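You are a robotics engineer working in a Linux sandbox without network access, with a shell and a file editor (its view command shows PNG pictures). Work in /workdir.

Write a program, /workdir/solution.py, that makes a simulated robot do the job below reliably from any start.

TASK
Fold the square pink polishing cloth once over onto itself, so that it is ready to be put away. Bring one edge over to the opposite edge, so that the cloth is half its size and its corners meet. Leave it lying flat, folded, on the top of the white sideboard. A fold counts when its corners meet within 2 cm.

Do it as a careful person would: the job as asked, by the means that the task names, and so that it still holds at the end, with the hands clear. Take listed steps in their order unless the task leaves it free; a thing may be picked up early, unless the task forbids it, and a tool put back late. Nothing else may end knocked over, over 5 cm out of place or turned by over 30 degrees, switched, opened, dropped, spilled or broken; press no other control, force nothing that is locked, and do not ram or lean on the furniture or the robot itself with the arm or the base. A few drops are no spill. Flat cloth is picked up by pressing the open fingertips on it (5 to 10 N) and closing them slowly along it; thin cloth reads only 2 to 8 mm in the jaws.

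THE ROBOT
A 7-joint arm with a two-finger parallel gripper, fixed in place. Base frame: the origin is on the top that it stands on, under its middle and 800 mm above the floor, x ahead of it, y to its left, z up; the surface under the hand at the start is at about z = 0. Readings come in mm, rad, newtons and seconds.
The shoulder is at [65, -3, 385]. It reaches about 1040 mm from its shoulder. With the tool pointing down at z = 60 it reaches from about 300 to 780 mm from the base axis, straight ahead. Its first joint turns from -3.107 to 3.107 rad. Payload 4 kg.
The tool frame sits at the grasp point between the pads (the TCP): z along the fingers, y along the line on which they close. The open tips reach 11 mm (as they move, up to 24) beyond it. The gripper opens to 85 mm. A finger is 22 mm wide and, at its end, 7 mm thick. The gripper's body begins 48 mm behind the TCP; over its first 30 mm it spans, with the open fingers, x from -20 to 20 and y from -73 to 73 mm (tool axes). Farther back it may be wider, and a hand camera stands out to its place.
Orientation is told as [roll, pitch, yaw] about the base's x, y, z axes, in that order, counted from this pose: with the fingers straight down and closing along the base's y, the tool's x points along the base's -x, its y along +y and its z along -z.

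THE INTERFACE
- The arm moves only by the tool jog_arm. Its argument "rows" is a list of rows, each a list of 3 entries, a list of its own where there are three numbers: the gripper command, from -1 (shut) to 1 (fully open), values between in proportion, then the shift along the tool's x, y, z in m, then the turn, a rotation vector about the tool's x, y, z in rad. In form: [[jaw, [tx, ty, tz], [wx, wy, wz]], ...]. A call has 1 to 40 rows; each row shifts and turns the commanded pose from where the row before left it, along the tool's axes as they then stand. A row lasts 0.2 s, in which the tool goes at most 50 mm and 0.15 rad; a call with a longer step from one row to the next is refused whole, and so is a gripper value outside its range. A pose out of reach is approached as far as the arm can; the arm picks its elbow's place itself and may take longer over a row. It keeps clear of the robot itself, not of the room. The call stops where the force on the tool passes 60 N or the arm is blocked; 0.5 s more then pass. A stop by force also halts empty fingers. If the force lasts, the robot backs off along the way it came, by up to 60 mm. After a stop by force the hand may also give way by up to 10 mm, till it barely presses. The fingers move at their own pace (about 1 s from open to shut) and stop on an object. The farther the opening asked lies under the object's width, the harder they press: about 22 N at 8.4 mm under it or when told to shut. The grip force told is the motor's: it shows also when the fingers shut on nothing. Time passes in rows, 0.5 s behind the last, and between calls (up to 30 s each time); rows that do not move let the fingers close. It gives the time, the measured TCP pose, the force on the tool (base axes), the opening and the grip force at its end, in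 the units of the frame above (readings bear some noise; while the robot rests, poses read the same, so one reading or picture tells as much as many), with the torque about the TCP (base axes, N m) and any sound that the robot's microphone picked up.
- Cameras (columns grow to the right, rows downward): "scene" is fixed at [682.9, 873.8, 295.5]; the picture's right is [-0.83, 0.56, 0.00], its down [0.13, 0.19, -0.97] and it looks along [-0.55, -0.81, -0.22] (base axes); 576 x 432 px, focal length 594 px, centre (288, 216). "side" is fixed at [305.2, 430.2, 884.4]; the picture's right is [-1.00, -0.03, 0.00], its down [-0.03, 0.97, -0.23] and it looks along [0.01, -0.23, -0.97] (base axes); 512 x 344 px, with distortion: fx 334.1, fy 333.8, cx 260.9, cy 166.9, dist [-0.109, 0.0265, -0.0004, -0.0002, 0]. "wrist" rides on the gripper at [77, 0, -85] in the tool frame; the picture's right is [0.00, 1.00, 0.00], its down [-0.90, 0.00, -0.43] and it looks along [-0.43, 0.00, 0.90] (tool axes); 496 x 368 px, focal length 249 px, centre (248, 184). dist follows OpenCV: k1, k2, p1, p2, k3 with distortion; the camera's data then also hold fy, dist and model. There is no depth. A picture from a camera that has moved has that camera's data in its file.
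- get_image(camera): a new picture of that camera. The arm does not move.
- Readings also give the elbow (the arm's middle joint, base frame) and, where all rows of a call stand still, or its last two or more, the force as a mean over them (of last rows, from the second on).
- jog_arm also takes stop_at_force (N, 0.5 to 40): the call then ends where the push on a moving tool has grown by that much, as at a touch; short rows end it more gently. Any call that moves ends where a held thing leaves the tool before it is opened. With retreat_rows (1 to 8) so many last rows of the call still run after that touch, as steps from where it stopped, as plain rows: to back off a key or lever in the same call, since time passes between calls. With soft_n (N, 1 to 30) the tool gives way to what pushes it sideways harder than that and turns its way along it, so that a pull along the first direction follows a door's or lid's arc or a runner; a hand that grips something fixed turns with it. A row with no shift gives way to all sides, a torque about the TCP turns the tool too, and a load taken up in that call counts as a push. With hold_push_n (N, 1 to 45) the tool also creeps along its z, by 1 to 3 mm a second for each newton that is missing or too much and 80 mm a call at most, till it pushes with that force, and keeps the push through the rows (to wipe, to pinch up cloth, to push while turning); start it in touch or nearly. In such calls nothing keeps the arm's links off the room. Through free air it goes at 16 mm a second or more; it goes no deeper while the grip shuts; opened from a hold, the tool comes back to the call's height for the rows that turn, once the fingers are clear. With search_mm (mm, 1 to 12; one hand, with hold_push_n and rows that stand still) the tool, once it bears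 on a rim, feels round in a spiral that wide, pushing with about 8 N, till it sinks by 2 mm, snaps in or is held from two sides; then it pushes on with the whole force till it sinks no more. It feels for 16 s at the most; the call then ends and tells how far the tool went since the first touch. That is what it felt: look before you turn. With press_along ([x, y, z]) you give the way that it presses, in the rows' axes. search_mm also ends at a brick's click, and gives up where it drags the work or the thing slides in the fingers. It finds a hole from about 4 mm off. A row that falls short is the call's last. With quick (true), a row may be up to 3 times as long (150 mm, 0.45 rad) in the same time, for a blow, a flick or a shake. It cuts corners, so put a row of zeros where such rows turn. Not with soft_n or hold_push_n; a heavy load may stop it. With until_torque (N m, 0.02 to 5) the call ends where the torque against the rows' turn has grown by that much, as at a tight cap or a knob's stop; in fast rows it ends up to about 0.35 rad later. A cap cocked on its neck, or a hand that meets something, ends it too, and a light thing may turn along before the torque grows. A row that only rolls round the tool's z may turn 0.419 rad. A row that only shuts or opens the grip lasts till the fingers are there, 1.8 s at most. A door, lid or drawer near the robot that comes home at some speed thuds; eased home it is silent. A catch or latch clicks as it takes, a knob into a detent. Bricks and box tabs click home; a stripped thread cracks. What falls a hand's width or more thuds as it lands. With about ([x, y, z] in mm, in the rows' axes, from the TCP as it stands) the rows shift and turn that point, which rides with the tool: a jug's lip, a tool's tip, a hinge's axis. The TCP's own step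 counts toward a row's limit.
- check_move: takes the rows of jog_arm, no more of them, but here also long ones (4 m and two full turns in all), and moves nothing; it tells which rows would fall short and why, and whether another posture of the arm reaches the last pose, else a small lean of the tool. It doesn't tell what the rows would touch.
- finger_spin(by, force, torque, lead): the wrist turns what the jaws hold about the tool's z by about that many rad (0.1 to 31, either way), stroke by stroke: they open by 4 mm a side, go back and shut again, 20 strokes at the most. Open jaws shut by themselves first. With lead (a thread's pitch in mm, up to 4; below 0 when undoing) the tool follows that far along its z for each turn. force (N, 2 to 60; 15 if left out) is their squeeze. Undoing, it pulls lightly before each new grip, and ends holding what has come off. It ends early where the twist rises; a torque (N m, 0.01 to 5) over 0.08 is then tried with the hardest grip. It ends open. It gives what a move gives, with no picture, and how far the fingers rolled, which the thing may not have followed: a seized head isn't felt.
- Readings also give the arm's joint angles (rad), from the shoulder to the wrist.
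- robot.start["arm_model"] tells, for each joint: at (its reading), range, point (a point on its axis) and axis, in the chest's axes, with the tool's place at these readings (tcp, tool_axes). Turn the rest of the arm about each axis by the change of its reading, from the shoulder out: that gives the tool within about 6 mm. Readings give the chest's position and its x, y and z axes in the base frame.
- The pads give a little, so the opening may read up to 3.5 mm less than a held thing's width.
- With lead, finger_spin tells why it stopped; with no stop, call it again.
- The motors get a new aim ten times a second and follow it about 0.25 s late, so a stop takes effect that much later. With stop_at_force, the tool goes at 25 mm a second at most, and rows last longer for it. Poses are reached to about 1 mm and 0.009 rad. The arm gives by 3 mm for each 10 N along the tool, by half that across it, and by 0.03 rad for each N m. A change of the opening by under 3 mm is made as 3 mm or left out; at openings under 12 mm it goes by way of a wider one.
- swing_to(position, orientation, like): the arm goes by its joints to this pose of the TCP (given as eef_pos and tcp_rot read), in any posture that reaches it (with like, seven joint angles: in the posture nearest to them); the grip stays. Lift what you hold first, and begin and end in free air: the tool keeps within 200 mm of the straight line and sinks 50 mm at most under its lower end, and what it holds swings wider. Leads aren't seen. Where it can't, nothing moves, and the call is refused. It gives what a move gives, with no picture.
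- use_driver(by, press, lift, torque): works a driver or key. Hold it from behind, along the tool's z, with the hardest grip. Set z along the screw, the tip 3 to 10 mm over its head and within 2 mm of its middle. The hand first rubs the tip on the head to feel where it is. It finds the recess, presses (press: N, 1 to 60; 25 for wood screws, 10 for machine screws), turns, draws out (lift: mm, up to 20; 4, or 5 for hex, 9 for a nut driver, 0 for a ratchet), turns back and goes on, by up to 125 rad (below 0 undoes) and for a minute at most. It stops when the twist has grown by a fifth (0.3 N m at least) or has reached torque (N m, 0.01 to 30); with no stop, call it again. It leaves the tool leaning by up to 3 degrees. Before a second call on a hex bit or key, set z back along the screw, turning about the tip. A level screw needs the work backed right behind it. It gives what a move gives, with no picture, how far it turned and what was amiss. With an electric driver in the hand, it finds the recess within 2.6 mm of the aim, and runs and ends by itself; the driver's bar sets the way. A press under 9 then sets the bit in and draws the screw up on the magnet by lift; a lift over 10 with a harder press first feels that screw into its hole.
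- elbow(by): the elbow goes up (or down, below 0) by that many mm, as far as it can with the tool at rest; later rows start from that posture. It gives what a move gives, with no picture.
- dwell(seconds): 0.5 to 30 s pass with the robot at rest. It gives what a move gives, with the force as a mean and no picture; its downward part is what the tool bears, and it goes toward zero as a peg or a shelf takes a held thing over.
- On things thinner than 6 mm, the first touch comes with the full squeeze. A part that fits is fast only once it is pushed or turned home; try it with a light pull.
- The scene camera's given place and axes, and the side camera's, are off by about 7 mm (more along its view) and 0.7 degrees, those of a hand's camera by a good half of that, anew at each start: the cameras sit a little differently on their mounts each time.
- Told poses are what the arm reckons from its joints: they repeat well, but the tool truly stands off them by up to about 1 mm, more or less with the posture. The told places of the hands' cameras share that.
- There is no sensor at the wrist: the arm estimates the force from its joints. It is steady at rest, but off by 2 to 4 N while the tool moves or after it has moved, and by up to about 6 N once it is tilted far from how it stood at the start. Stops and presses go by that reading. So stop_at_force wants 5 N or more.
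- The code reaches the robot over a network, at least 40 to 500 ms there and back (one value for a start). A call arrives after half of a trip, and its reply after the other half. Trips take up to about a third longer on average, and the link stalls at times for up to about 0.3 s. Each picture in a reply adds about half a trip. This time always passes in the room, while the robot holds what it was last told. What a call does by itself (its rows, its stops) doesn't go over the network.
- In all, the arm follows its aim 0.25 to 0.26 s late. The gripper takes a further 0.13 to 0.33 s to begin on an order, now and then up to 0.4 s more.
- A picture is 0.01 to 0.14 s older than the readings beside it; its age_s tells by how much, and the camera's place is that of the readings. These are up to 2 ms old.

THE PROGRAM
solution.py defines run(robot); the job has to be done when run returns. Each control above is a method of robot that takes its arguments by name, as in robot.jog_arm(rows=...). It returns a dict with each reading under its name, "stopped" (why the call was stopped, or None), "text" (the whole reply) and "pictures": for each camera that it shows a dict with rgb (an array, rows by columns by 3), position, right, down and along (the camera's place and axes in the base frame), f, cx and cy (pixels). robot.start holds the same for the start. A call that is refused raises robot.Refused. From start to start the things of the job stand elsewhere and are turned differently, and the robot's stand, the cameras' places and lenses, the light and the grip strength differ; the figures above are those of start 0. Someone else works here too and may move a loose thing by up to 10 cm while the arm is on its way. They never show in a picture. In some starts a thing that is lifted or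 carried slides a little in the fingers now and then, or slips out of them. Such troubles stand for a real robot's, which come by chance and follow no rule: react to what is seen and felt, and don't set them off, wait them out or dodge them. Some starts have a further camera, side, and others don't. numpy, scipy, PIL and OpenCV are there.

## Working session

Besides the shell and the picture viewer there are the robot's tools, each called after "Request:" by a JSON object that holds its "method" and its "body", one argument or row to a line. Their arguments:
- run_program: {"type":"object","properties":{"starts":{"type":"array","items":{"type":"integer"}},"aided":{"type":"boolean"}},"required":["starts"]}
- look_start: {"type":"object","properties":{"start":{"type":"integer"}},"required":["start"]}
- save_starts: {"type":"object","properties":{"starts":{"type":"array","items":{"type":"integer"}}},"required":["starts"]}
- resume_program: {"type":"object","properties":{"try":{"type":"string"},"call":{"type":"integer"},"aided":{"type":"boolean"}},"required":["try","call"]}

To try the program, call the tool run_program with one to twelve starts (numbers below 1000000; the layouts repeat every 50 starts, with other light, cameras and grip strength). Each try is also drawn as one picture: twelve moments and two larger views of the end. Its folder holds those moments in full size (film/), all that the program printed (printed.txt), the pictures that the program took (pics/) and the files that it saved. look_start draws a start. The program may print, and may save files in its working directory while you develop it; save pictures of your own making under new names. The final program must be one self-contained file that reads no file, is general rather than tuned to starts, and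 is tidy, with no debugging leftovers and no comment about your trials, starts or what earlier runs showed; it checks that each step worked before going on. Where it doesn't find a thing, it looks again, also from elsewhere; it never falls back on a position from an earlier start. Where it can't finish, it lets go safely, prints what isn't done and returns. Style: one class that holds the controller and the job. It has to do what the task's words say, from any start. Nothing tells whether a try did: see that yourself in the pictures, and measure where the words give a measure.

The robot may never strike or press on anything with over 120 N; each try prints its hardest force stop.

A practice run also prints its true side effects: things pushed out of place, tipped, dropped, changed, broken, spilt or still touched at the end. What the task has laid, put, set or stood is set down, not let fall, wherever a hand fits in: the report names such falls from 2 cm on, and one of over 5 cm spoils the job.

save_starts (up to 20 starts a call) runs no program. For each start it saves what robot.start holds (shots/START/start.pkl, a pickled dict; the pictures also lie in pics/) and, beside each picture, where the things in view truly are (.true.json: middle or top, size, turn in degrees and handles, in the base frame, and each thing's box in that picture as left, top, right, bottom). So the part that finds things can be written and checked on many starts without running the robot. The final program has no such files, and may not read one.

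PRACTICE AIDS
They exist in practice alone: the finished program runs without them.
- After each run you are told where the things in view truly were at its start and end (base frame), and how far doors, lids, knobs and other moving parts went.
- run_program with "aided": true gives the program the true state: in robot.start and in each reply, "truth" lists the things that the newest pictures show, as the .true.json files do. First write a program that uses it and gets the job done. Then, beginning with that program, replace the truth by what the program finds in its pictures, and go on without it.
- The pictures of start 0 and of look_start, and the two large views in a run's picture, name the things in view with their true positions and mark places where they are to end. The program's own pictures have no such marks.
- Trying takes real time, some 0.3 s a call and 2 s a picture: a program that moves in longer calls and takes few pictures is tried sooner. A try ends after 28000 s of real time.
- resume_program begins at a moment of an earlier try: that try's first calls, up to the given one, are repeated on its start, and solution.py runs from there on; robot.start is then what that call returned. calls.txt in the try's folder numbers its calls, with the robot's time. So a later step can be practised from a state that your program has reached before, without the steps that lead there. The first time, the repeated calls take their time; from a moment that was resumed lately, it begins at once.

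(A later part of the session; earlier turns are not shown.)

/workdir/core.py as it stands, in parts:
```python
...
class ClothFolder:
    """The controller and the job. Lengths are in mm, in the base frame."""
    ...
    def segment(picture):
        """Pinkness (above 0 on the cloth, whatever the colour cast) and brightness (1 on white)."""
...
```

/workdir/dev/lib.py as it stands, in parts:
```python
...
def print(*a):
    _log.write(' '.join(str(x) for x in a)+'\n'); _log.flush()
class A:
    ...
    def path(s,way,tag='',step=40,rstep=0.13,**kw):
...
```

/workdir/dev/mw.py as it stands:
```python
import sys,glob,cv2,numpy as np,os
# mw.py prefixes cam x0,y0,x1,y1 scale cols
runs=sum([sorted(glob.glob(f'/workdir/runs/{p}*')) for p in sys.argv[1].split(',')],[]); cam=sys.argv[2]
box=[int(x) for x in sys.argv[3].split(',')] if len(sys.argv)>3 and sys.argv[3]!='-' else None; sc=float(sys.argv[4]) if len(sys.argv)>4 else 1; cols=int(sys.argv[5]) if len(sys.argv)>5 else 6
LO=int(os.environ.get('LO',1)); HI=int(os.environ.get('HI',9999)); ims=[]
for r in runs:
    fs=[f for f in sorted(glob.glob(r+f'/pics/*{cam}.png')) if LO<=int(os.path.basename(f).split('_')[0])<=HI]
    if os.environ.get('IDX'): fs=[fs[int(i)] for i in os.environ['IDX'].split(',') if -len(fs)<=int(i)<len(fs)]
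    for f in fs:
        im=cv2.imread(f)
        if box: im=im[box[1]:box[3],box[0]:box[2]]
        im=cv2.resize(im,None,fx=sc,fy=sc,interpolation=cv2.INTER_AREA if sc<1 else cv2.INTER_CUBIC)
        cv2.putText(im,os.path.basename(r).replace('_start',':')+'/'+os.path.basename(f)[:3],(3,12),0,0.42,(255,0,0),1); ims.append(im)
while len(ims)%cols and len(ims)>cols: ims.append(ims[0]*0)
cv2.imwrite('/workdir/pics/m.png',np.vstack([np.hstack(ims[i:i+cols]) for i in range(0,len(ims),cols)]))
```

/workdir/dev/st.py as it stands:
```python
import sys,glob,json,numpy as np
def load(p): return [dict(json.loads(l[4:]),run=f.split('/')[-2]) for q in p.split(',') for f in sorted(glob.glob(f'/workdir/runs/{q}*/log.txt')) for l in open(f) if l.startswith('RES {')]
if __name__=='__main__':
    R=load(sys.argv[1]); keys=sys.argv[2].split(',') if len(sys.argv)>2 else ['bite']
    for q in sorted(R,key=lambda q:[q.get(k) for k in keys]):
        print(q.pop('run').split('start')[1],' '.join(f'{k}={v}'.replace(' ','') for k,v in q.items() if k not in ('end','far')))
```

```bash
cd /workdir && for i in 10 11 12 13 14; do echo "--- e$i"; cat dev/e$i.py; done; python3 dev/st.py 012,016 off | cut -c1-260
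```

```text
--- e10
class K(H):
    def setup(s,edge=(1,2),hu=480,dv=45):
        s.frame(); s.u=unit([1,1]); s.v=unit([-1,1]); s.home=s.u*hu+s.v*(s.c@s.v+dv); s.c=s.home
        q1=np.arctan2(s.home[1],s.home[0]); yaw=-np.pi/4
        s.upd(s.r.swing_to(position=[*map(float,s.home),200.],orientation=[0,0,yaw],like=[q1,0.6,0,1.75,0,0.8,np.pi+yaw-q1]),'swing')
        nf,nw=edge; s.idx=dict(nf=nf,nw=nw,fw=(nw+1)%4,ff=(nw+2)%4); s.bulge=BULGE[frozenset(edge)]
        s.pic('wrist'); s.drag()
    def drag(s,force=False):
        for _ in range(4):
            c,u=s.now(); err=np.arctan2(u[0]*s.u[1]-u[1]*s.u[0],u@s.u)
            if np.linalg.norm(c-s.home)<25 and abs(err)<0.15 and not force: return
            force=False; err=np.clip(err,-1.6,1.6); d0=rot2(s.u,-max(err,0)); d1=rot2(d0,err)
            s.path([(P(s.p,max(70,s.p[2])),None),(P(c,70),down(d0),J(70)),(P(c,27),None)]); s.go(P(c,0),step=4,stop_at_force=5)
            e=s.home
            s.path([(P(e,s.p[2]),down(d1))],step=10,rstep=0.08,tag='drag',hold_push_n=5); s.go(P(e,100)); s.pic('wrist')
    def grab(s,bite,extra=8,off=0,yaw=0,**kw):
        c,u=s.now(); W=bite+extra; v=rot2(u,np.pi/2)
        m0=(s.cor('nf')+s.cor('nw'))/2-s.bulge*u; g=m0+u*(bite-W/2)+v*off
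        s.pinch(g,rot2(u,np.radians(yaw)),W,**kw); return g,u
VAR={0:(22,0),1:(22,8),2:(22,-8),3:(22,18),4:(20,0),5:(24,0),6:(20,8),7:(24,8),8:(22,0),9:(22,-18),10:(20,-8),11:(24,-8)}
def run(robot):
    a=K(robot); k=which(robot); a.setup(); bite,off=VAR[k]
    g,u=a.grab(bite,off=off,n=8); w=a.last['width']
    a.path([T(g+u*x,h,u,l) for x,h,l in [(8,12,-20),(30,14,-40)]],step=8,tag='c'); a.pic('scene'); G0=a.gaps(); Z0=a.zs()
    a.path([T(g+u*x,h,u,l) for x,h,l in [(55,14,-40),(85,16,-35)]],step=8,tag='c'); a.pic('scene'); G1=a.gaps(); Z1=a.zs()
    a.path([T(g+u*x,h,u,l) for x,h,l in [(125,16,-20),(175,14,0),(215,6,0)]],step=8,tag='c')
    a.still([J(30)]*3); a.go(P(a.p,90)); a.go(P(a.home+a.u*50+a.v*60,200),jaw=1); a.pic('wrist')
    print('RES',k,'bite',bite,'off',off,'w',w,G0,Z0,G1,Z1,'end',a.gaps(),a.truth['top_z'],a.truth['lies_open'])
--- e11
def run(robot):
    a=B(robot); a.u=unit([1,1]); a.v=unit([-1,1]); a.idx=dict(nw=2,nf=1,fw=3,ff=0); u=a.u
    a.c=(a.p[:2]-a.u*50-a.v*60); a.pic('wrist'); look=P(a.p,200)
    def sweep(p0,p1,h,W=0):
        a.path([(P(a.W(*p0),70),down(u),J(W)),(P(a.W(*p0),TIP+h+10),None)]); a.go(P(a.W(*p0),TIP+h),step=5); a.go(P(a.W(*p1),TIP+h),step=10,tag='sweep')
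        a.path([(P(a.p,70),None),(look,None)]); a.pic('wrist','scene')
    sweep((30,30),(115,120),8)
    sweep((30,30),(115,120),6)
    sweep((40,60),(125,100),5.5)
    sweep((60,0),(130,0),5.5)
--- e12
SEED=100
def draw(r):
    U=lambda a,b:round(float(r.uniform(a,b)),1)
    return dict(bite=U(18,25),extra=U(4,12),off=U(-10,15),yaw=U(-3,3),n=int(r.choice([4,8,14])),f=float(r.choice([5,7,9])),s1=U(0,12),h1=U(8,18),s2=U(16,35),h2=U(10,21),lean=U(33,48),step=int(r.choice([5,8,14])))
def run(robot): study(robot,draw,30)
--- e13
SEED=1
def draw(r):
    U=lambda a,b:round(float(r.uniform(a,b)),1)
    return dict(bite=U(19,25),off=U(-5,5),yaw=U(-2,2),end=-6)
def after(a,q,g,u,far):
    def pat(x,y,f):
        p=g+u*x+rot2(u,np.pi/2)*y
        a.path([(P(a.p,max(a.p[2],55)),None),(P(p,55),down(u),-1),(P(p,42),None)]); a.go(P(p,0),step=4,stop_at_force=f); a.go(P(p,55),step=8)
    pat(far-3,0,6); a.go(P(g+u*far,100)); a.pic('wrist'); q['top2']=a.truth['top_z']; q['g2']=a.gaps()
    for y in (0,-50,-100,50,100): pat(far-104,y,6)
    a.go(P(g+u*(far-60),100)); a.pic('wrist'); q['top3']=a.truth['top_z']; q['g3']=a.gaps()
def run(robot): once(robot,draw,after)
--- e14
SEED=1
def draw(r):
    U=lambda a,b:round(float(r.uniform(a,b)))
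    h1=U(8,32); h2=U(12,36); mx=lambda h:40+0.6*(h-10)
    return dict(bite=U(20,23),off=U(-6,4),way=[[U(-10,15),U(-12,12),h1,U(0,mx(h1)),U(-18,18),U(-22,22)],[U(10,35),U(-12,12),h2,U(30,mx(h2)),U(-18,18),U(-22,22)],[46,0,18,45,0,0]])
def run(robot): wide2(robot,draw,36)
606 bite=22.8 off=-4.2 yaw=0.2 w=2.1 gf=9.9 A=[[3,-108,37],[2,116,33]] B=[[73,-112,4],[75,115,2]] d=[[7,3],[-10,-4]] top=25.0 top2=23.0 g2=[6,9] top3=11.0 g3=[8,3]
206 bite=23.3 off=-3.8 yaw=1.0 w=1.6 gf=40.1 A=[[2,-109,36],[2,115,33]] B=[[75,-111,6],[76,116,2]] d=[[8,4],[2,-3]] top=16.0 top2=15.0 g2=[9,3] top3=11.0 g3=[10,1]
556 bite=21.3 off=-3.6 yaw=-0.6 w=2.1 gf=7.7 A=[[6,-110,36],[-6,113,25]] B=[[77,-110,4],[70,116,8]] d=[[8,2],[-7,-2]] top=21.0 top2=18.0 g2=[8,5] top3=11.0 g3=[9,3]
306 bite=22.2 off=-2.7 yaw=-0.7 w=1.6 gf=21.9 A=[[8,-111,38],[0,115,30]] B=[[76,-112,4],[73,113,2]] d=[[8,3],[-6,-2]] top=21.0 top2=19.0 g2=[9,5] top3=11.0 g3=[10,3]
156 bite=21.4 off=-2.3 yaw=1.6 w=1.5 gf=28.0 A=[[1,-109,34],[0,113,32]] B=[[80,-111,4],[74,115,2]] d=[[6,1],[-15,-5]] top=27.0 top2=26.0 g2=[7,13] top3=11.0 g3=[6,4]
356 bite=22.6 off=-0.6 yaw=-0.9 w=1.5 gf=44.0 A=[[1,-112,36],[-11,101,1]] B=[[72,-116,6],[-6,85,1]] d=[[6,1],[-85,-62]] top=17.0 top2=17.0 g2=[6,104] top3=17.0 g3=[6,105]
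406 bite=19.8 off=-0.1 yaw=0.6 w=1.6 gf=43.0 A=[[3,-111,37],[5,113,35]] B=[[76,-113,4],[75,112,2]] d=[[7,3],[-3,-3]] top=18.0 top2=15.0 g2=[8,2] top3=10.0 g3=[8,2]
106 bite=19.5 off=0.1 yaw=0.2 w=1.7 gf=30.4 A=[[4,-111,38],[1,112,31]] B=[[74,-115,5],[77,108,2]] d=[[7,3],[1,-3]] top=16.0 top2=15.0 g2=[7,3] top3=10.0 g3=[9,1]
56 bite=21.1 off=0.3 yaw=2.0 w=1.9 gf=19.9 A=[[0,-113,35],[4,111,37]] B=[[80,-112,4],[71,112,2]] d=[[4,1],[0,-5]] top=17.0 top2=16.0 g2=[4,6] top3=10.0 g3=[7,3]
256 bite=20.1 off=3.1 yaw=0.8 w=1.7 gf=29.0 A=[[4,-119,34],[-12,97,1]] B=[[76,-119,4],[-6,80,1]] d=[[5,-1],[-86,-63]] top=17.0 top2=17.0 g2=[4,107] top3=17.0 g3=[4,107]
456 bite=19.5 off=3.3 yaw=-1.9 w=2.0 gf=9.2 A=[[7,-118,36],[-11,99,1]] B=[[73,-119,4],[-5,81,1]] d=[[7,2],[-86,-60]] top=17.0 top2=17.0 g2=[7,105] top3=17.0 g3=[9,107]
506 bite=23.8 off=3.8 yaw=0.9 w=1.7 gf=44.2 A=[[-3,-115,34],[0,107,32]] B=[[73,-119,4],[77,107,2]] d=[[9,2],[5,-3]] top=15.0 top2=15.0 g2=[9,5] top3=13.0 g3=[9,3]
```

```bash
cd /workdir && ls runs/016_start106 runs/016_start106/pics && cat runs/016_start106/log.txt | cut -c1-220 | head -90; cat runs/016_start106/calls.txt | cut -c1-160 | head -50
```

```text
runs/016_start106:
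calls.txt
film
film.png
log.txt
pics
printed.txt
solution.py

runs/016_start106/pics:
000_scene.json
000_scene.png
000_side.json
000_side.png
000_wrist.json
000_wrist.png
002_wrist.json
002_wrist.png
009_wrist.json
009_wrist.png
016_wrist.json
016_wrist.png
018_wrist.json
018_wrist.png
020_wrist.json
020_wrist.png
023_wrist.json
023_wrist.png
028_wrist.json
028_wrist.png
034_wrist.json
034_wrist.png
056_wrist.json
056_wrist.png
start t 0.0 p [59.1, 540.6, 243.6] rot [0.0, 0.0, 0.002] F [0.0, 0.0, 0.0] w 85.3 g 0.1 stop None ['scene', 'wrist', 'side']
      elbow v 132 z 709 [1.511, 0.695, -0.101, 1.4, 0.075, 1.051, 1.515]
swing t 3.0 p [369.2, 308.9, 109.7] rot [0.002, 0.004, -0.785] F [-0.2, -0.2, 0.4] w 85.3 g 0.0 stop None []
      elbow v -77 z 693 [0.682, 0.752, -0.141, 1.89, 0.194, 0.51, 1.4]
    {'nf': [-72, 71, 1], 'nw': [-66, -170, 1], 'fw': [173, -162, 1], 'ff': [167, 80, 1]} top 2.0 open 1.0 gap 238 239
 t 5.1 p [438.0, 313.2, 27.1] rot [-0.003, -0.005, -0.784] F [-0.7, -1.1, 1.5] w 70.3 g 0.1 stop None []
      elbow v -108 z 615 [0.613, 0.993, -0.127, 1.686, 0.243, 0.482, 1.459]
 t 6.9 p [438.0, 314.3, 17.3] rot [-0.002, -0.005, -0.784] F [1.2, -1.9, 1.9] w 70.3 g 0.1 stop stopped in row 5: the force on the tool changed by as much as was asked; the commanded pose now lies on the row's line, as f
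      elbow v -109 z 608 [0.614, 1.014, -0.124, 1.682, 0.25, 0.463, 1.452]
drag t 9.1 p [369.5, 309.6, 17.4] rot [0.002, -0.002, -0.817] F [1.5, -1.0, 4.3] w 70.3 g 0.8 stop None []
      elbow v -69 z 626 [0.726, 0.962, -0.084, 1.881, 0.234, 0.305, 1.328]
 t 10.5 p [368.5, 307.5, 97.4] rot [0.002, 0.0, -0.82] F [-0.1, -1.0, -1.3] w 70.3 g 0.0 stop None []
      elbow v -78 z 685 [0.682, 0.778, -0.145, 1.897, 0.222, 0.478, 1.339]
    {'nf': [-119, 120, 1], 'nw': [-121, -121, 1], 'fw': [118, -121, 1], 'ff': [120, 120, 1]} top 2.0 open 1.0 gap 239 239
above t 12.6 p [283.5, 223.3, 35.5] rot [-0.002, 0.002, -0.78] F [-0.3, -1.3, 1.5] w 27.9 g 0.2 stop None []
      elbow v -49 z 660 [0.78, 0.859, 0.0, 2.288, 0.307, -0.003, 1.274]
 t 13.8 p [283.2, 223.6, 35.8] rot [-0.002, 0.0, -0.78] F [-0.1, -1.4, 1.1] w 27.9 g 0.1 stop None []
      elbow v -49 z 660 [0.782, 0.859, 0.0, 2.288, 0.305, -0.003, 1.274]
touch t 15.5 p [283.2, 223.9, 25.0] rot [-0.002, 0.002, -0.78] F [-0.4, -0.1, 0.0] w 27.9 g 0.4 stop stopped in row 5: the force on the tool changed by as much as was asked; the commanded pose now lies on the row's line,
      elbow v -46 z 649 [0.791, 0.894, 0.012, 2.285, 0.307, -0.037, 1.271]
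close t 24.3 p [284.2, 223.5, 25.0] rot [0.007, 0.0, -0.784] F [1.7, 0.3, 3.9] w 1.7 g 30.4 stop None []
      elbow v -45 z 649 [0.794, 0.894, 0.019, 2.29, 0.309, -0.051, 1.265]
    {'nf': [-134, 116, 1], 'nw': [-135, -119, 1], 'fw': [105, -121, 1], 'ff': [105, 120, 1]} top 9.0 open 1.0 gap 240 239
 t 27.1 p [313.7, 255.2, 30.8] rot [-0.703, 0.003, -0.787] F [1.7, -0.5, 0.5] w 1.7 g 30.6 stop None []
      elbow v -74 z 532 [0.721, 1.216, -0.113, 1.37, 0.098, 1.265, 1.492]
    {'nf': [-121, 112, 31], 'nw': [-118, -112, 38], 'fw': [105, -121, 1], 'ff': [107, 120, 1]} top 38.0 open 0.92 gap 223 228
 t 28.9 p [334.1, 272.0, 31.5] rot [-0.702, 0.001, -0.787] F [0.7, -0.9, -1.2] w 1.7 g 30.5 stop None []
      elbow v -74 z 518 [0.721, 1.251, -0.113, 1.255, 0.099, 1.346, 1.499]
    {'nf': [-45, 108, 2], 'nw': [-48, -115, 5], 'fw': [105, -121, 1], 'ff': [107, 120, 1]} top 21.0 open 0.84 gap 153 153
 t 33.3 p [406.6, 347.7, 38.7] rot [0.003, -0.005, -0.782] F [-0.4, -2.2, -0.1] w 1.7 g 31.2 stop None []
      elbow v -69 z 626 [0.726, 0.963, -0.098, 1.7, 0.183, 0.485, 1.415]
    {'nf': [64, 115, 6], 'nw': [73, -114, 5], 'fw': [105, -121, 1], 'ff': [107, 120, 1]} top 22.0 open 0.57 gap 32 43
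 t 35.6 p [439.5, 378.9, 30.6] rot [-0.005, 0.002, -0.784] F [0.1, -0.2, -0.3] w 1.7 g 30.8 stop None []
      elbow v -74 z 598 [0.712, 1.04, -0.12, 1.508, 0.178, 0.609, 1.438]
 t 37.6 p [439.5, 378.9, 30.6] rot [-0.005, 0.002, -0.784] F [0.2, -0.2, -0.1] w 29.6 g 0.0 stop None []
      elbow v -74 z 598 [0.712, 1.04, -0.119, 1.51, 0.178, 0.607, 1.438]
 t 39.2 p [439.7, 379.2, 99.6] rot [-0.002, 0.0, -0.784] F [-0.4, -0.5, -0.3] w 0.0 g 34.1 stop None []
      elbow v -73 z 644 [0.71, 0.909, -0.122, 1.517, 0.145, 0.726, 1.464]
    {'nf': [108, 117, 3], 'nw': [112, -118, 4], 'fw': [105, -121, 1], 'ff': [107, 120, 1]} top 16.0 open 0.51 gap 8 4
 t 41.2 p [437.6, 378.0, 42.4] rot [-0.002, 0.0, -0.784] F [-0.4, -0.3, 0.4] w 0.0 g 33.8 stop None []
      elbow v -72 z 608 [0.717, 1.014, -0.112, 1.524, 0.164, 0.616, 1.447]
 t 43.2 p [438.2, 378.4, 26.1] rot [0.0, 0.002, -0.784] F [-0.6, -0.5, 2.4] w 0.0 g 33.9 stop stopped in row 6: the force on the tool changed by as much as was asked; the commanded pose now lies on the row's line, as far
      elbow v -72 z 597 [0.717, 1.045, -0.11, 1.518, 0.171, 0.588, 1.442]
 t 44.7 p [437.7, 377.0, 54.7] rot [-0.002, 0.002, -0.784] F [-0.9, 0.1, 0.2] w 0.0 g 33.4 stop None []
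      elbow v -74 z 617 [0.71, 0.988, -0.122, 1.531, 0.171, 0.635, 1.442]
 t 45.8 p [439.5, 380.1, 100.9] rot [0.0, 0.002, -0.784] F [-1.1, -1.8, 0.0] w 0.0 g 33.9 stop None []
      elbow v -76 z 644 [0.7, 0.909, -0.141, 1.515, 0.168, 0.73, 1.445]
    {'nf': [110, 118, 3], 'nw': [113, -119, 4], 'fw': [106, -121, 1], 'ff': [109, 121, 1]} top 15.0 open 0.52 gap 7 3
 t 48.0 p [367.3, 306.0, 40.9] rot [-0.002, 0.0, -0.784] F [0.2, -1.1, 0.3] w 0.0 g 33.7 stop None []
      elbow v -71 z 646 [0.716, 0.904, -0.094, 1.901, 0.218, 0.347, 1.379]
 t 50.0 p [367.1, 307.2, 25.5] rot [-0.002, 0.002, -0.784] F [-0.5, -1.5, 1.1] w 0.0 g 34.0 stop stopped in row 6: the force on the tool changed by as much as was asked; the commanded pose now lies on the row's line, as 
      elbow v -70 z 633 [0.721, 0.941, -0.087, 1.892, 0.225, 0.319, 1.372]
 t 51.5 p [365.8, 305.6, 54.8] rot [-0.002, 0.002, -0.784] F [0.3, -2.6, -0.8] w 0.0 g 34.0 stop None []
      elbow v -73 z 656 [0.707, 0.871, -0.108, 1.908, 0.223, 0.375, 1.374]
 t 53.1 p [402.3, 270.6, 42.0] rot [0.002, -0.002, -0.789] F [-0.4, 0.0, -0.1] w 0.0 g 34.0 stop None []
      elbow v -112 z 646 [0.588, 0.904, -0.115, 1.894, 0.264, 0.356, 1.445]
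 t 55.2 p [402.5, 270.3, 25.2] rot [0.003, -0.003, -0.789] F [0.4, 0.2, 0.9] w 0.0 g 33.7 stop stopped in row 6: the force on the tool changed by as much as was asked; the commanded pose now lies on the row's line, as fa
      elbow v -111 z 633 [0.597, 0.942, -0.101, 1.89, 0.272, 0.318, 1.436]
 t 56.8 p [401.5, 270.7, 55.2] rot [0.003, -0.003, -0.791] F [0.7, -0.9, -1.0] w 0.0 g 34.3 stop None []
      elbow v -112 z 656 [0.583, 0.873, -0.126, 1.901, 0.269, 0.379, 1.438]
 t 58.4 p [437.6, 235.9, 41.7] rot [-0.003, 0.002, -0.78] F [0.2, -1.0, -0.1] w 0.0 g 33.8 stop None []
      elbow v -155 z 641 [0.454, 0.918, -0.148, 1.855, 0.307, 0.393, 1.531]
 t 60.5 p [438.0, 236.1, 25.6] rot [-0.002, 0.002, -0.78] F [0.1, -1.0, 0.0] w 0.0 g 33.7 stop stopped in row 7: the force on the tool changed by as much as was asked; the commanded pose now lies on the row's line, as fa
      elbow v -156 z 629 [0.463, 0.955, -0.136, 1.85, 0.318, 0.361, 1.52]
 t 62.1 p [437.1, 235.7, 54.4] rot [-0.002, 0.002, -0.78] F [0.9, -0.5, -0.6] w 0.0 g 33.8 stop None []
      elbow v -156 z 651 [0.447, 0.888, -0.162, 1.862, 0.312, 0.417, 1.525]
 t 64.1 p [331.2, 341.9, 41.8] rot [-0.002, -0.002, -0.789] F [0.3, -0.8, -0.6] w 0.0 g 34.0 stop None []
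      elbow v -35 z 645 [0.824, 0.906, -0.108, 1.888, 0.248, 0.363, 1.229]
 t 66.1 p [332.4, 341.4, 25.6] rot [-0.002, 0.0, -0.789] F [-0.1, 0.5, 1.8] w 0.0 g 33.5 stop stopped in row 6: the force on the tool changed by as much as was asked; the commanded pose now lies on the row's line, as far
      elbow v -34 z 632 [0.826, 0.944, -0.101, 1.883, 0.257, 0.33, 1.223]
 t 67.7 p [330.9, 341.9, 54.8] rot [0.0, 0.0, -0.79] F [-0.1, -0.4, 0.7] w 0.0 g 33.5 stop None []
      elbow v -38 z 655 [0.815, 0.876, -0.122, 1.894, 0.251, 0.387, 1.223]
 t 69.2 p [295.0, 376.2, 41.3] rot [-0.004, -0.002, -0.789] F [-0.2, -0.6, 0.9] w 0.0 g 33.5 stop None []
      elbow v 3 z 642 [0.937, 0.913, -0.106, 1.862, 0.232, 0.38, 1.133]
 t 71.3 p [296.0, 377.7, 25.7] rot [-0.002, 0.0, -0.789] F [-0.5, -1.2, 1.3] w 0.0 g 33.8 stop stopped in row 7: the force on the tool changed by as much as was asked; the commanded pose now lies on the row's line, as fa
      elbow v 5 z 630 [0.941, 0.949, -0.101, 1.854, 0.239, 0.353, 1.126]
 t 72.9 p [295.8, 376.3, 54.6] rot [-0.002, 0.0, -0.789] F [0.6, 1.1, -0.6] w 0.0 g 33.8 stop None []
      elbow v -2 z 652 [0.927, 0.883, -0.12, 1.866, 0.237, 0.408, 1.129]
 t 74.9 p [397.1, 338.9, 99.3] rot [0.002, -0.003, -0.782] F [-0.3, -1.3, -1.4] w 0.0 g 33.6 stop None []
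      elbow v -87 z 669 [0.66, 0.833, -0.199, 1.744, 0.274, 0.592, 1.335]
    {'nf': [105, 117, 3], 'nw': [108, -121, 4], 'fw': [99, -124, 1], 'ff': [105, 118, 1]} top 10.0 open 0.52 gap 9 1
 t 76.4 p [369.8, 308.7, 100.5] rot [0.004, -0.003, -0.782] F [-0.2, -0.3, -0.5] w 0.0 g 33.6 stop None []
      elbow v -86 z 686 [0.654, 0.777, -0.188, 1.892, 0.29, 0.496, 1.312]
RES {"bite": 19.5, "off": 0.1, "yaw": 0.2, "end": -6, "w": 1.7, "gf": 30.4, "A": [[4, -111, 38], [1, 112, 31]], "B": [[74, -115, 5], [77, 108, 2]], "far": 222, "d": [[7, 3], [1, -3]], "top": 16.0, "top2": 15.0, "g2": [7,
1 3.0 s swing_to
2 3.2 s get_image
3 5.1 s jog_arm
4 6.9 s jog_arm
5 9.1 s jog_arm
6 10.5 s jog_arm
7 10.7 s get_image
8 12.6 s jog_arm
9 13.8 s jog_arm
10 15.5 s jog_arm
11 24.3 s jog_arm
12 24.6 s get_image
13 27.1 s jog_arm
14 27.3 s get_image
15 28.9 s jog_arm
16 29.2 s get_image
17 33.3 s jog_arm
18 33.5 s get_image
19 35.6 s jog_arm
20 37.6 s jog_arm
21 39.2 s jog_arm
22 39.5 s get_image
23 41.2 s jog_arm
24 43.2 s jog_arm
25 44.7 s jog_arm
26 45.8 s jog_arm
27 46.1 s get_image
28 48.0 s jog_arm
29 50.0 s jog_arm
30 51.5 s jog_arm
31 53.1 s jog_arm
32 55.2 s jog_arm
33 56.8 s jog_arm
34 58.4 s jog_arm
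35 60.5 s jog_arm
36 62.1 s jog_arm
37 64.1 s jog_arm
38 66.1 s jog_arm
39 67.7 s jog_arm
40 69.2 s jog_arm
41 71.3 s jog_arm
42 72.9 s jog_arm
43 74.9 s jog_arm
44 75.2 s get_image
45 76.4 s jog_arm
```

```bash
cd /workdir && IDX=2,3,4,5,6,8 python3 dev/mw.py 016_start106,016_start356,016_start156,016_start456 wrist - 0.55 6
```

```text
(no output)
```

View /workdir/pics/m.png

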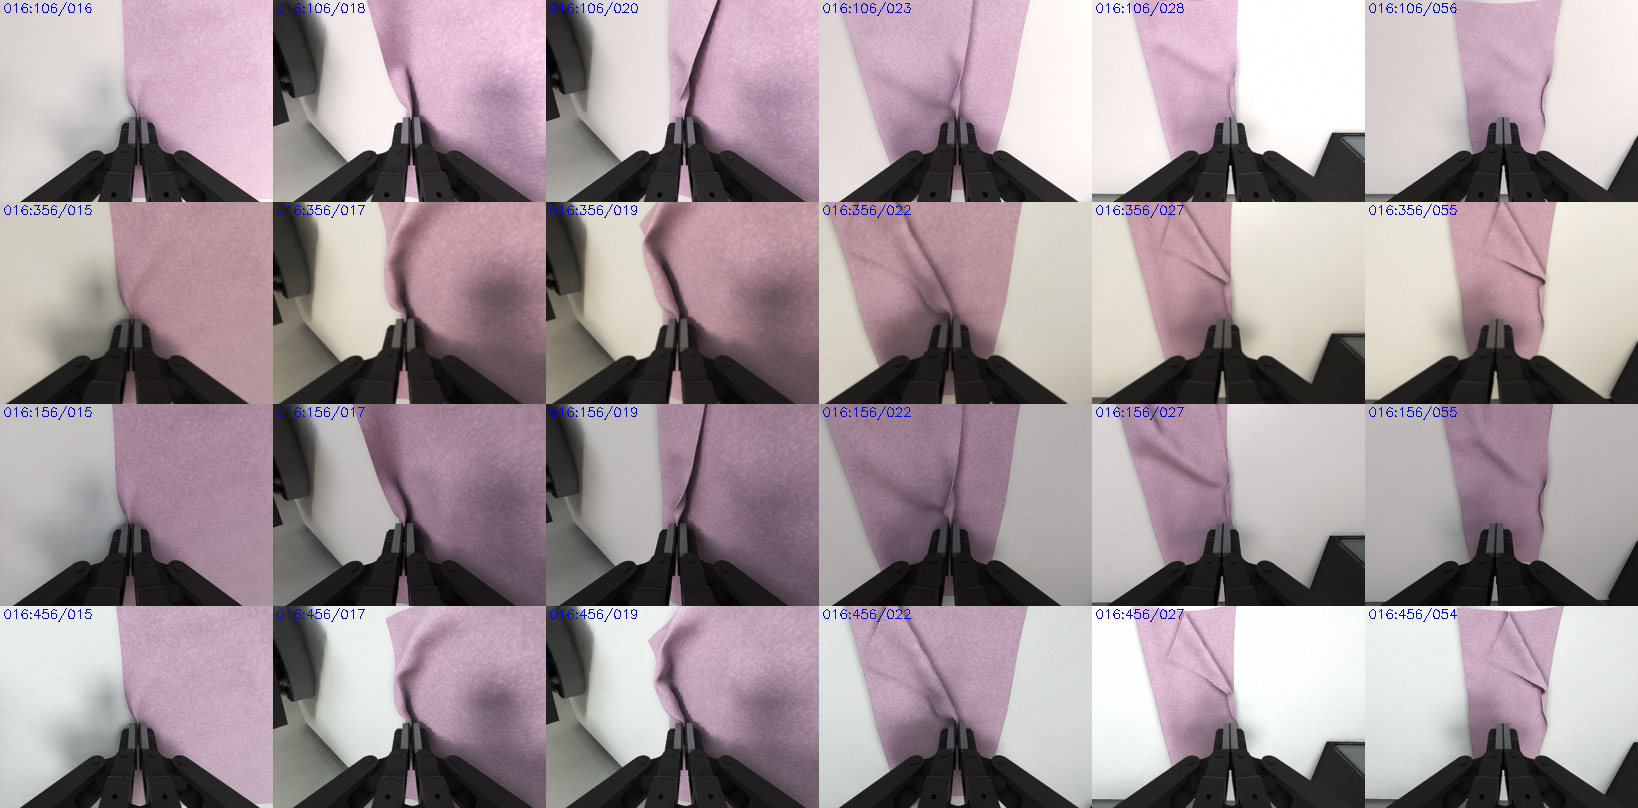

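```bash
cd /workdir && python3 - <<'E'
import pickle,numpy as np,cv2,sys
sys.path.insert(0,'.'); from core import *
class R: pass
for k in (1,3,17,9,5,12):
    r=R(); r.start=pickle.load(open(f'shots/{k}/start.pkl','rb')); f=ClothFolder(r); p=r.start['pictures']['scene']
    pink,b=f.segment(p); n,l,st,ce=cv2.connectedComponentsWithStats((pink>0).astype(np.uint8))
    for i in np.argsort(-st[1:,4])[:3]+1: print(k,st[i,4],p['rgb'][l==i].mean(0).round(),b[l==i].mean().round(2),np.percentile(b[l==i],[5,95]).round(2), 'white',p['rgb'][b>0.9].mean(0).round())
print(r.start.keys()); print([ (j['range']) for j in r.start['arm_model']['joints']] if 'joints' in r.start['arm_model'] else r.start['arm_model'])
E
cat runs/016_start106/printed.txt | head; grep -h "stop [^N]" runs/024*/log.txt | cut -d' ' -f18- | sort | uniq -c | sort -rn | head -5 | cut -c1-400
```

```text
1 14780 [59. 64. 76.] 0.28 [0.22 0.3 ] white [236. 238. 232.]
1 11313 [212. 187. 200.] 0.83 [0.78 0.88] white [236. 238. 232.]
1 15 [40. 43. 51.] 0.18 [0.18 0.19] white [236. 238. 232.]
3 14341 [59. 65. 80.] 0.3 [0.23 0.34] white [216. 220. 221.]
3 9438 [200. 182. 202.] 0.85 [0.82 0.9 ] white [216. 220. 221.]
3 5 [46. 46. 52.] 0.21 [0.2  0.21] white [216. 220. 221.]
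17 9990 [68. 72. 86.] 0.31 [0.28 0.34] white [237. 234. 230.]
17 8244 [225. 201. 214.] 0.88 [0.85 0.92] white [237. 234. 230.]
17 19 [47. 48. 53.] 0.2 [0.18 0.21] white [237. 234. 230.]
9 8447 [185. 171. 186.] 0.85 [0.81 0.89] white [204. 211. 209.]
9 1 [85. 83. 89.] 0.2 [0.2 0.2] white [204. 211. 209.]
5 14582 [217. 191. 195.] 0.83 [0.53 0.89] white [248. 243. 231.]
5 3501 [62. 64. 72.] 0.27 [0.2  0.34] white [248. 243. 231.]
5 995 [122. 107. 110.] 0.46 [0.31 0.51] white [248. 243. 231.]
12 15102 [220. 192. 204.] 0.85 [0.82 0.87] white [240. 239. 234.]
12 99 [59. 61. 72.] 0.25 [0.19 0.3 ] white [240. 239. 234.]
12 47 [63. 65. 77.] 0.27 [0.21 0.3 ] white [240. 239. 234.]
dict_keys(['stopped', 'text', 'clock', 'eef_pos', 'tcp_rot', 'force', 'ft_torque', 'width', 'grasp_force', 'joint angles', 'elbow', 'chest position', 'chest axes', 'pictures', 'arm_model'])
{'at': [1.40272, 0.61715, -0.15499, 1.72142, 0.12357, 0.81263, 1.52699], 'range': [[-3.05433, 3.05433], [-2.19911, 2.19911], [-3.05433, 3.05433], [0.03491, 2.53073], [-3.05433, 3.05433], [-2.04204, 2.04204], [-3.05433, 3.05433]], 'point': [[60.0, 0.0, -128.3], [65.3, -0.9, 0.0], [92.0, 118.1, 171.6], [106.0, 238.3, 343.8], [93.1, 389.8, 201.0], [89.5, 466.6, 128.2], [89.4, 466.6, -39.3]], 'axis': [[0.0, 0.0, 1.0], [-0.9859, 0.1674, 0.0], [-0.0968, -0.5705, -0.8156], [-0.9952, 0.0413, 0.0893], [0.0316, -0.7254, 0.6876], [-0.999, -0.0437, -0.0002], [-0.0002, 0.0001, 1.0]], 'slides': [False, False, False, False, False, False, False], 'tcp': [89.4, 466.6, -181.3], 'tool_axes': [[-1.0, 0.0, -0.0002], [0.0, 1.0, -0.0001], [0.0002, -0.0001, -1.0]]}
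      3 g 0.6 stop stopped in row 5: the force on the tool changed by as much as was asked; the commanded pose now lies on the row's line, as far along as the tool got []
      3 g 0.0 stop stopped in row 5: the force on the tool changed by as much as was asked; the commanded pose now lies on the row's line, as far along as the tool got []
      2 g 0.5 stop stopped in row 5: the force on the tool changed by as much as was asked; the commanded pose now lies on the row's line, as far along as the tool got []
      2 g 0.5 stop stopped in row 4: the force on the tool changed by as much as was asked; the commanded pose now lies on the row's line, as far along as the tool got []
      2 g 0.3 stop stopped in row 5: the force on the tool changed by as much as was asked; the commanded pose now lies on the row's line, as far along as the tool got []
```

```bash
cd /workdir && grep -h "stop [^N]" runs/*/log.txt | sed 's/.* stop //; s/[0-9]\+/N/g' | sort | uniq -c | sort -rn | head -12 | cut -c1-500
```

```text
    697 stopped in row N: the force on the tool changed by as much as was asked; the commanded pose now lies on the row's line, as far along as the tool got []
     59 stopped in row N: the arm was blocked (upper arm on something outside); the commanded pose is now the measured one []
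     13 stopped in row N: the held thing left the tool; the commanded pose is now the measured one []
      9 stopped in row N: the arm was blocked; the commanded pose is now the measured one []
```

```bash
cd /workdir && grep -B2 "held thing left" runs/*/log.txt | grep -v elbow | cut -c1-200 | head -40
```

```text
runs/009_start11/log.txt- t 164.0 p [417.4, 325.1, 52.8] rot [-0.014, 0.016, 0.86] F [1.0, -0.5, -0.5] w 33.6 g 0.1 stop None []
runs/009_start11/log.txt-touch t 166.0 p [427.4, 326.1, 46.8] rot [-0.021, -0.012, 0.85] F [1.3, -0.1, 0.1] w 33.6 g 0.0 stop stopped in row 7: the arm was blocked (upper arm on something outside); th
runs/009_start11/log.txt:close t 170.3 p [428.5, 326.0, 25.7] rot [-0.019, -0.011, 0.852] F [-0.2, -2.4, -1.7] w 4.3 g 0.4 stop stopped in row 10: the held thing left the tool; the commanded pose is n
--
runs/015_start10/log.txt-drag t 342.3 p [377.0, 316.2, 16.9] rot [-0.007, 0.007, -0.798] F [-1.8, -3.4, 8.3] w 71.8 g 3.0 stop None []
runs/015_start10/log.txt: t 343.6 p [376.3, 316.2, 68.8] rot [-0.003, 0.007, -0.798] F [0.2, 0.6, -0.6] w 70.3 g 0.1 stop stopped in row 3: the held thing left the tool; the commanded pose is now the 
--
runs/015_start12/log.txt-drag t 39.8 p [376.8, 317.6, 16.7] rot [-0.003, 0.002, -0.838] F [-0.2, -1.2, 5.2] w 71.9 g 2.8 stop None []
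runs/015_start12/log.txt: t 40.7 p [375.4, 315.2, 70.0] rot [-0.002, 0.002, -0.836] F [-0.1, 1.5, -3.3] w 70.5 g 0.0 stop stopped in row 3: the held thing left the tool; the commanded pose is now the 
--
runs/015_start12/log.txt-drag t 63.5 p [377.1, 317.0, 16.7] rot [-0.004, 0.0, -0.855] F [-0.9, -1.5, 7.0] w 71.9 g 2.0 stop None []
runs/015_start12/log.txt: t 64.5 p [375.4, 315.4, 69.9] rot [0.002, 0.0, -0.855] F [0.4, 2.4, -3.4] w 70.5 g 0.1 stop stopped in row 3: the held thing left the tool; the commanded pose is now the meas
--
runs/015_start12/log.txt-drag t 112.0 p [376.1, 316.6, 16.6] rot [-0.005, -0.005, -0.836] F [-1.0, -0.7, 5.8] w 71.9 g 2.7 stop None []
runs/015_start12/log.txt: t 113.0 p [375.8, 315.0, 70.4] rot [-0.002, -0.005, -0.836] F [0.4, 0.2, -3.5] w 70.5 g 0.2 stop stopped in row 3: the held thing left the tool; the commanded pose is now the
--
runs/017_start56/log.txt-touch t 46.8 p [280.1, 227.3, 24.8] rot [-0.003, -0.003, -0.787] F [-0.2, 0.2, 0.3] w 30.4 g 0.1 stop stopped in row 5: the force on the tool changed by as much as was asked; 
runs/017_start56/log.txt:close t 50.9 p [280.9, 227.5, 25.3] rot [0.004, 0.003, -0.782] F [0.2, 0.0, 0.1] w 1.9 g 19.2 stop stopped in row 9: the held thing left the tool; the commanded pose is now th
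--
runs/018_start106/log.txt-touch t 553.1 p [486.9, 260.4, 24.6] rot [-0.003, -0.007, -2.351] F [0.1, -1.1, 0.8] w 29.6 g 0.3 stop stopped in row 5: the force on the tool changed by as much as was asked
runs/018_start106/log.txt:close t 557.3 p [487.9, 260.7, 25.2] rot [0.002, 0.002, -2.355] F [0.9, -0.8, 1.5] w 1.7 g 33.7 stop stopped in row 9: the held thing left the tool; the commanded pose is now
--
runs/018_start56/log.txt-touch t 564.3 p [491.1, 262.5, 24.3] rot [-0.002, 0.0, -2.367] F [-0.1, 1.1, 3.5] w 31.3 g 0.2 stop stopped in row 5: the force on the tool changed by as much as was asked; th
runs/018_start56/log.txt:close t 568.5 p [492.2, 262.9, 25.2] rot [-0.002, 0.003, -2.361] F [-0.2, 1.2, 1.8] w 1.9 g 17.2 stop stopped in row 9: the held thing left the tool; the commanded pose is now
--
runs/019_start101/log.txt-    {'nf': [-169, 69, 1], 'nw': [-139, -103, 1], 'fw': [95, -102, 1], 'ff': [59, 137, 1]} top 24.0 open 0.89 gap 233 238
runs/019_start101/log.txt: t 177.1 p [320.0, 312.1, 26.4] rot [-0.002, -0.009, -0.627] F [-0.5, -0.7, 0.8] w 0.0 g 24.0 stop stopped in row 5: the held thing left the tool; the commanded pose is now t
--
runs/020_start1056/log.txt-drag t 45.2 p [377.7, 316.8, 17.8] rot [0.0, 0.007, -2.344] F [0.3, -1.4, 7.0] w 70.1 g 1.9 stop None []
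runs/020_start1056/log.txt: t 46.3 p [375.5, 316.4, 72.0] rot [0.002, 0.003, -2.346] F [1.6, -0.9, -3.3] w 69.1 g 0.0 stop stopped in row 3: the held thing left the tool; the commanded pose is now the
--
runs/020_start756/log.txt-drag t 87.6 p [377.2, 316.4, 17.0] rot [0.0, 0.002, -0.786] F [-0.7, -0.5, 5.2] w 71.3 g 2.3 stop None []
runs/020_start756/log.txt: t 88.7 p [376.8, 316.0, 71.9] rot [0.0, 0.0, -0.778] F [1.9, 1.4, -0.9] w 70.3 g 0.1 stop stopped in row 3: the held thing left the tool; the commanded pose is now the measu
--
runs/021_start12/log.txt-drag t 23.5 p [394.6, 335.1, 16.6] rot [0.007, 0.0, -0.787] F [-0.1, 0.9, 5.3] w 71.9 g 2.7 stop None []
runs/021_start12/log.txt: t 24.4 p [392.3, 332.9, 68.7] rot [0.005, -0.002, -0.786] F [-0.3, 0.7, -4.5] w 69.9 g 0.0 stop stopped in row 3: the held thing left the tool; the commanded pose is now the 
--
runs/021_start12/log.txt-touch t 73.2 p [337.7, 258.7, 23.7] rot [0.002, 0.005, -0.614] F [-0.6, -2.2, -2.8] w 29.9 g 0.2 stop stopped in row 6: the force on the tool changed by as much as was asked; 
runs/021_start12/log.txt:close t 76.4 p [337.6, 258.9, 24.1] rot [0.0, 0.0, -0.618] F [1.8, 0.2, -2.6] w 11.9 g 0.0 stop stopped in row 8: the held thing left the tool; the commanded pose is now the m
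```

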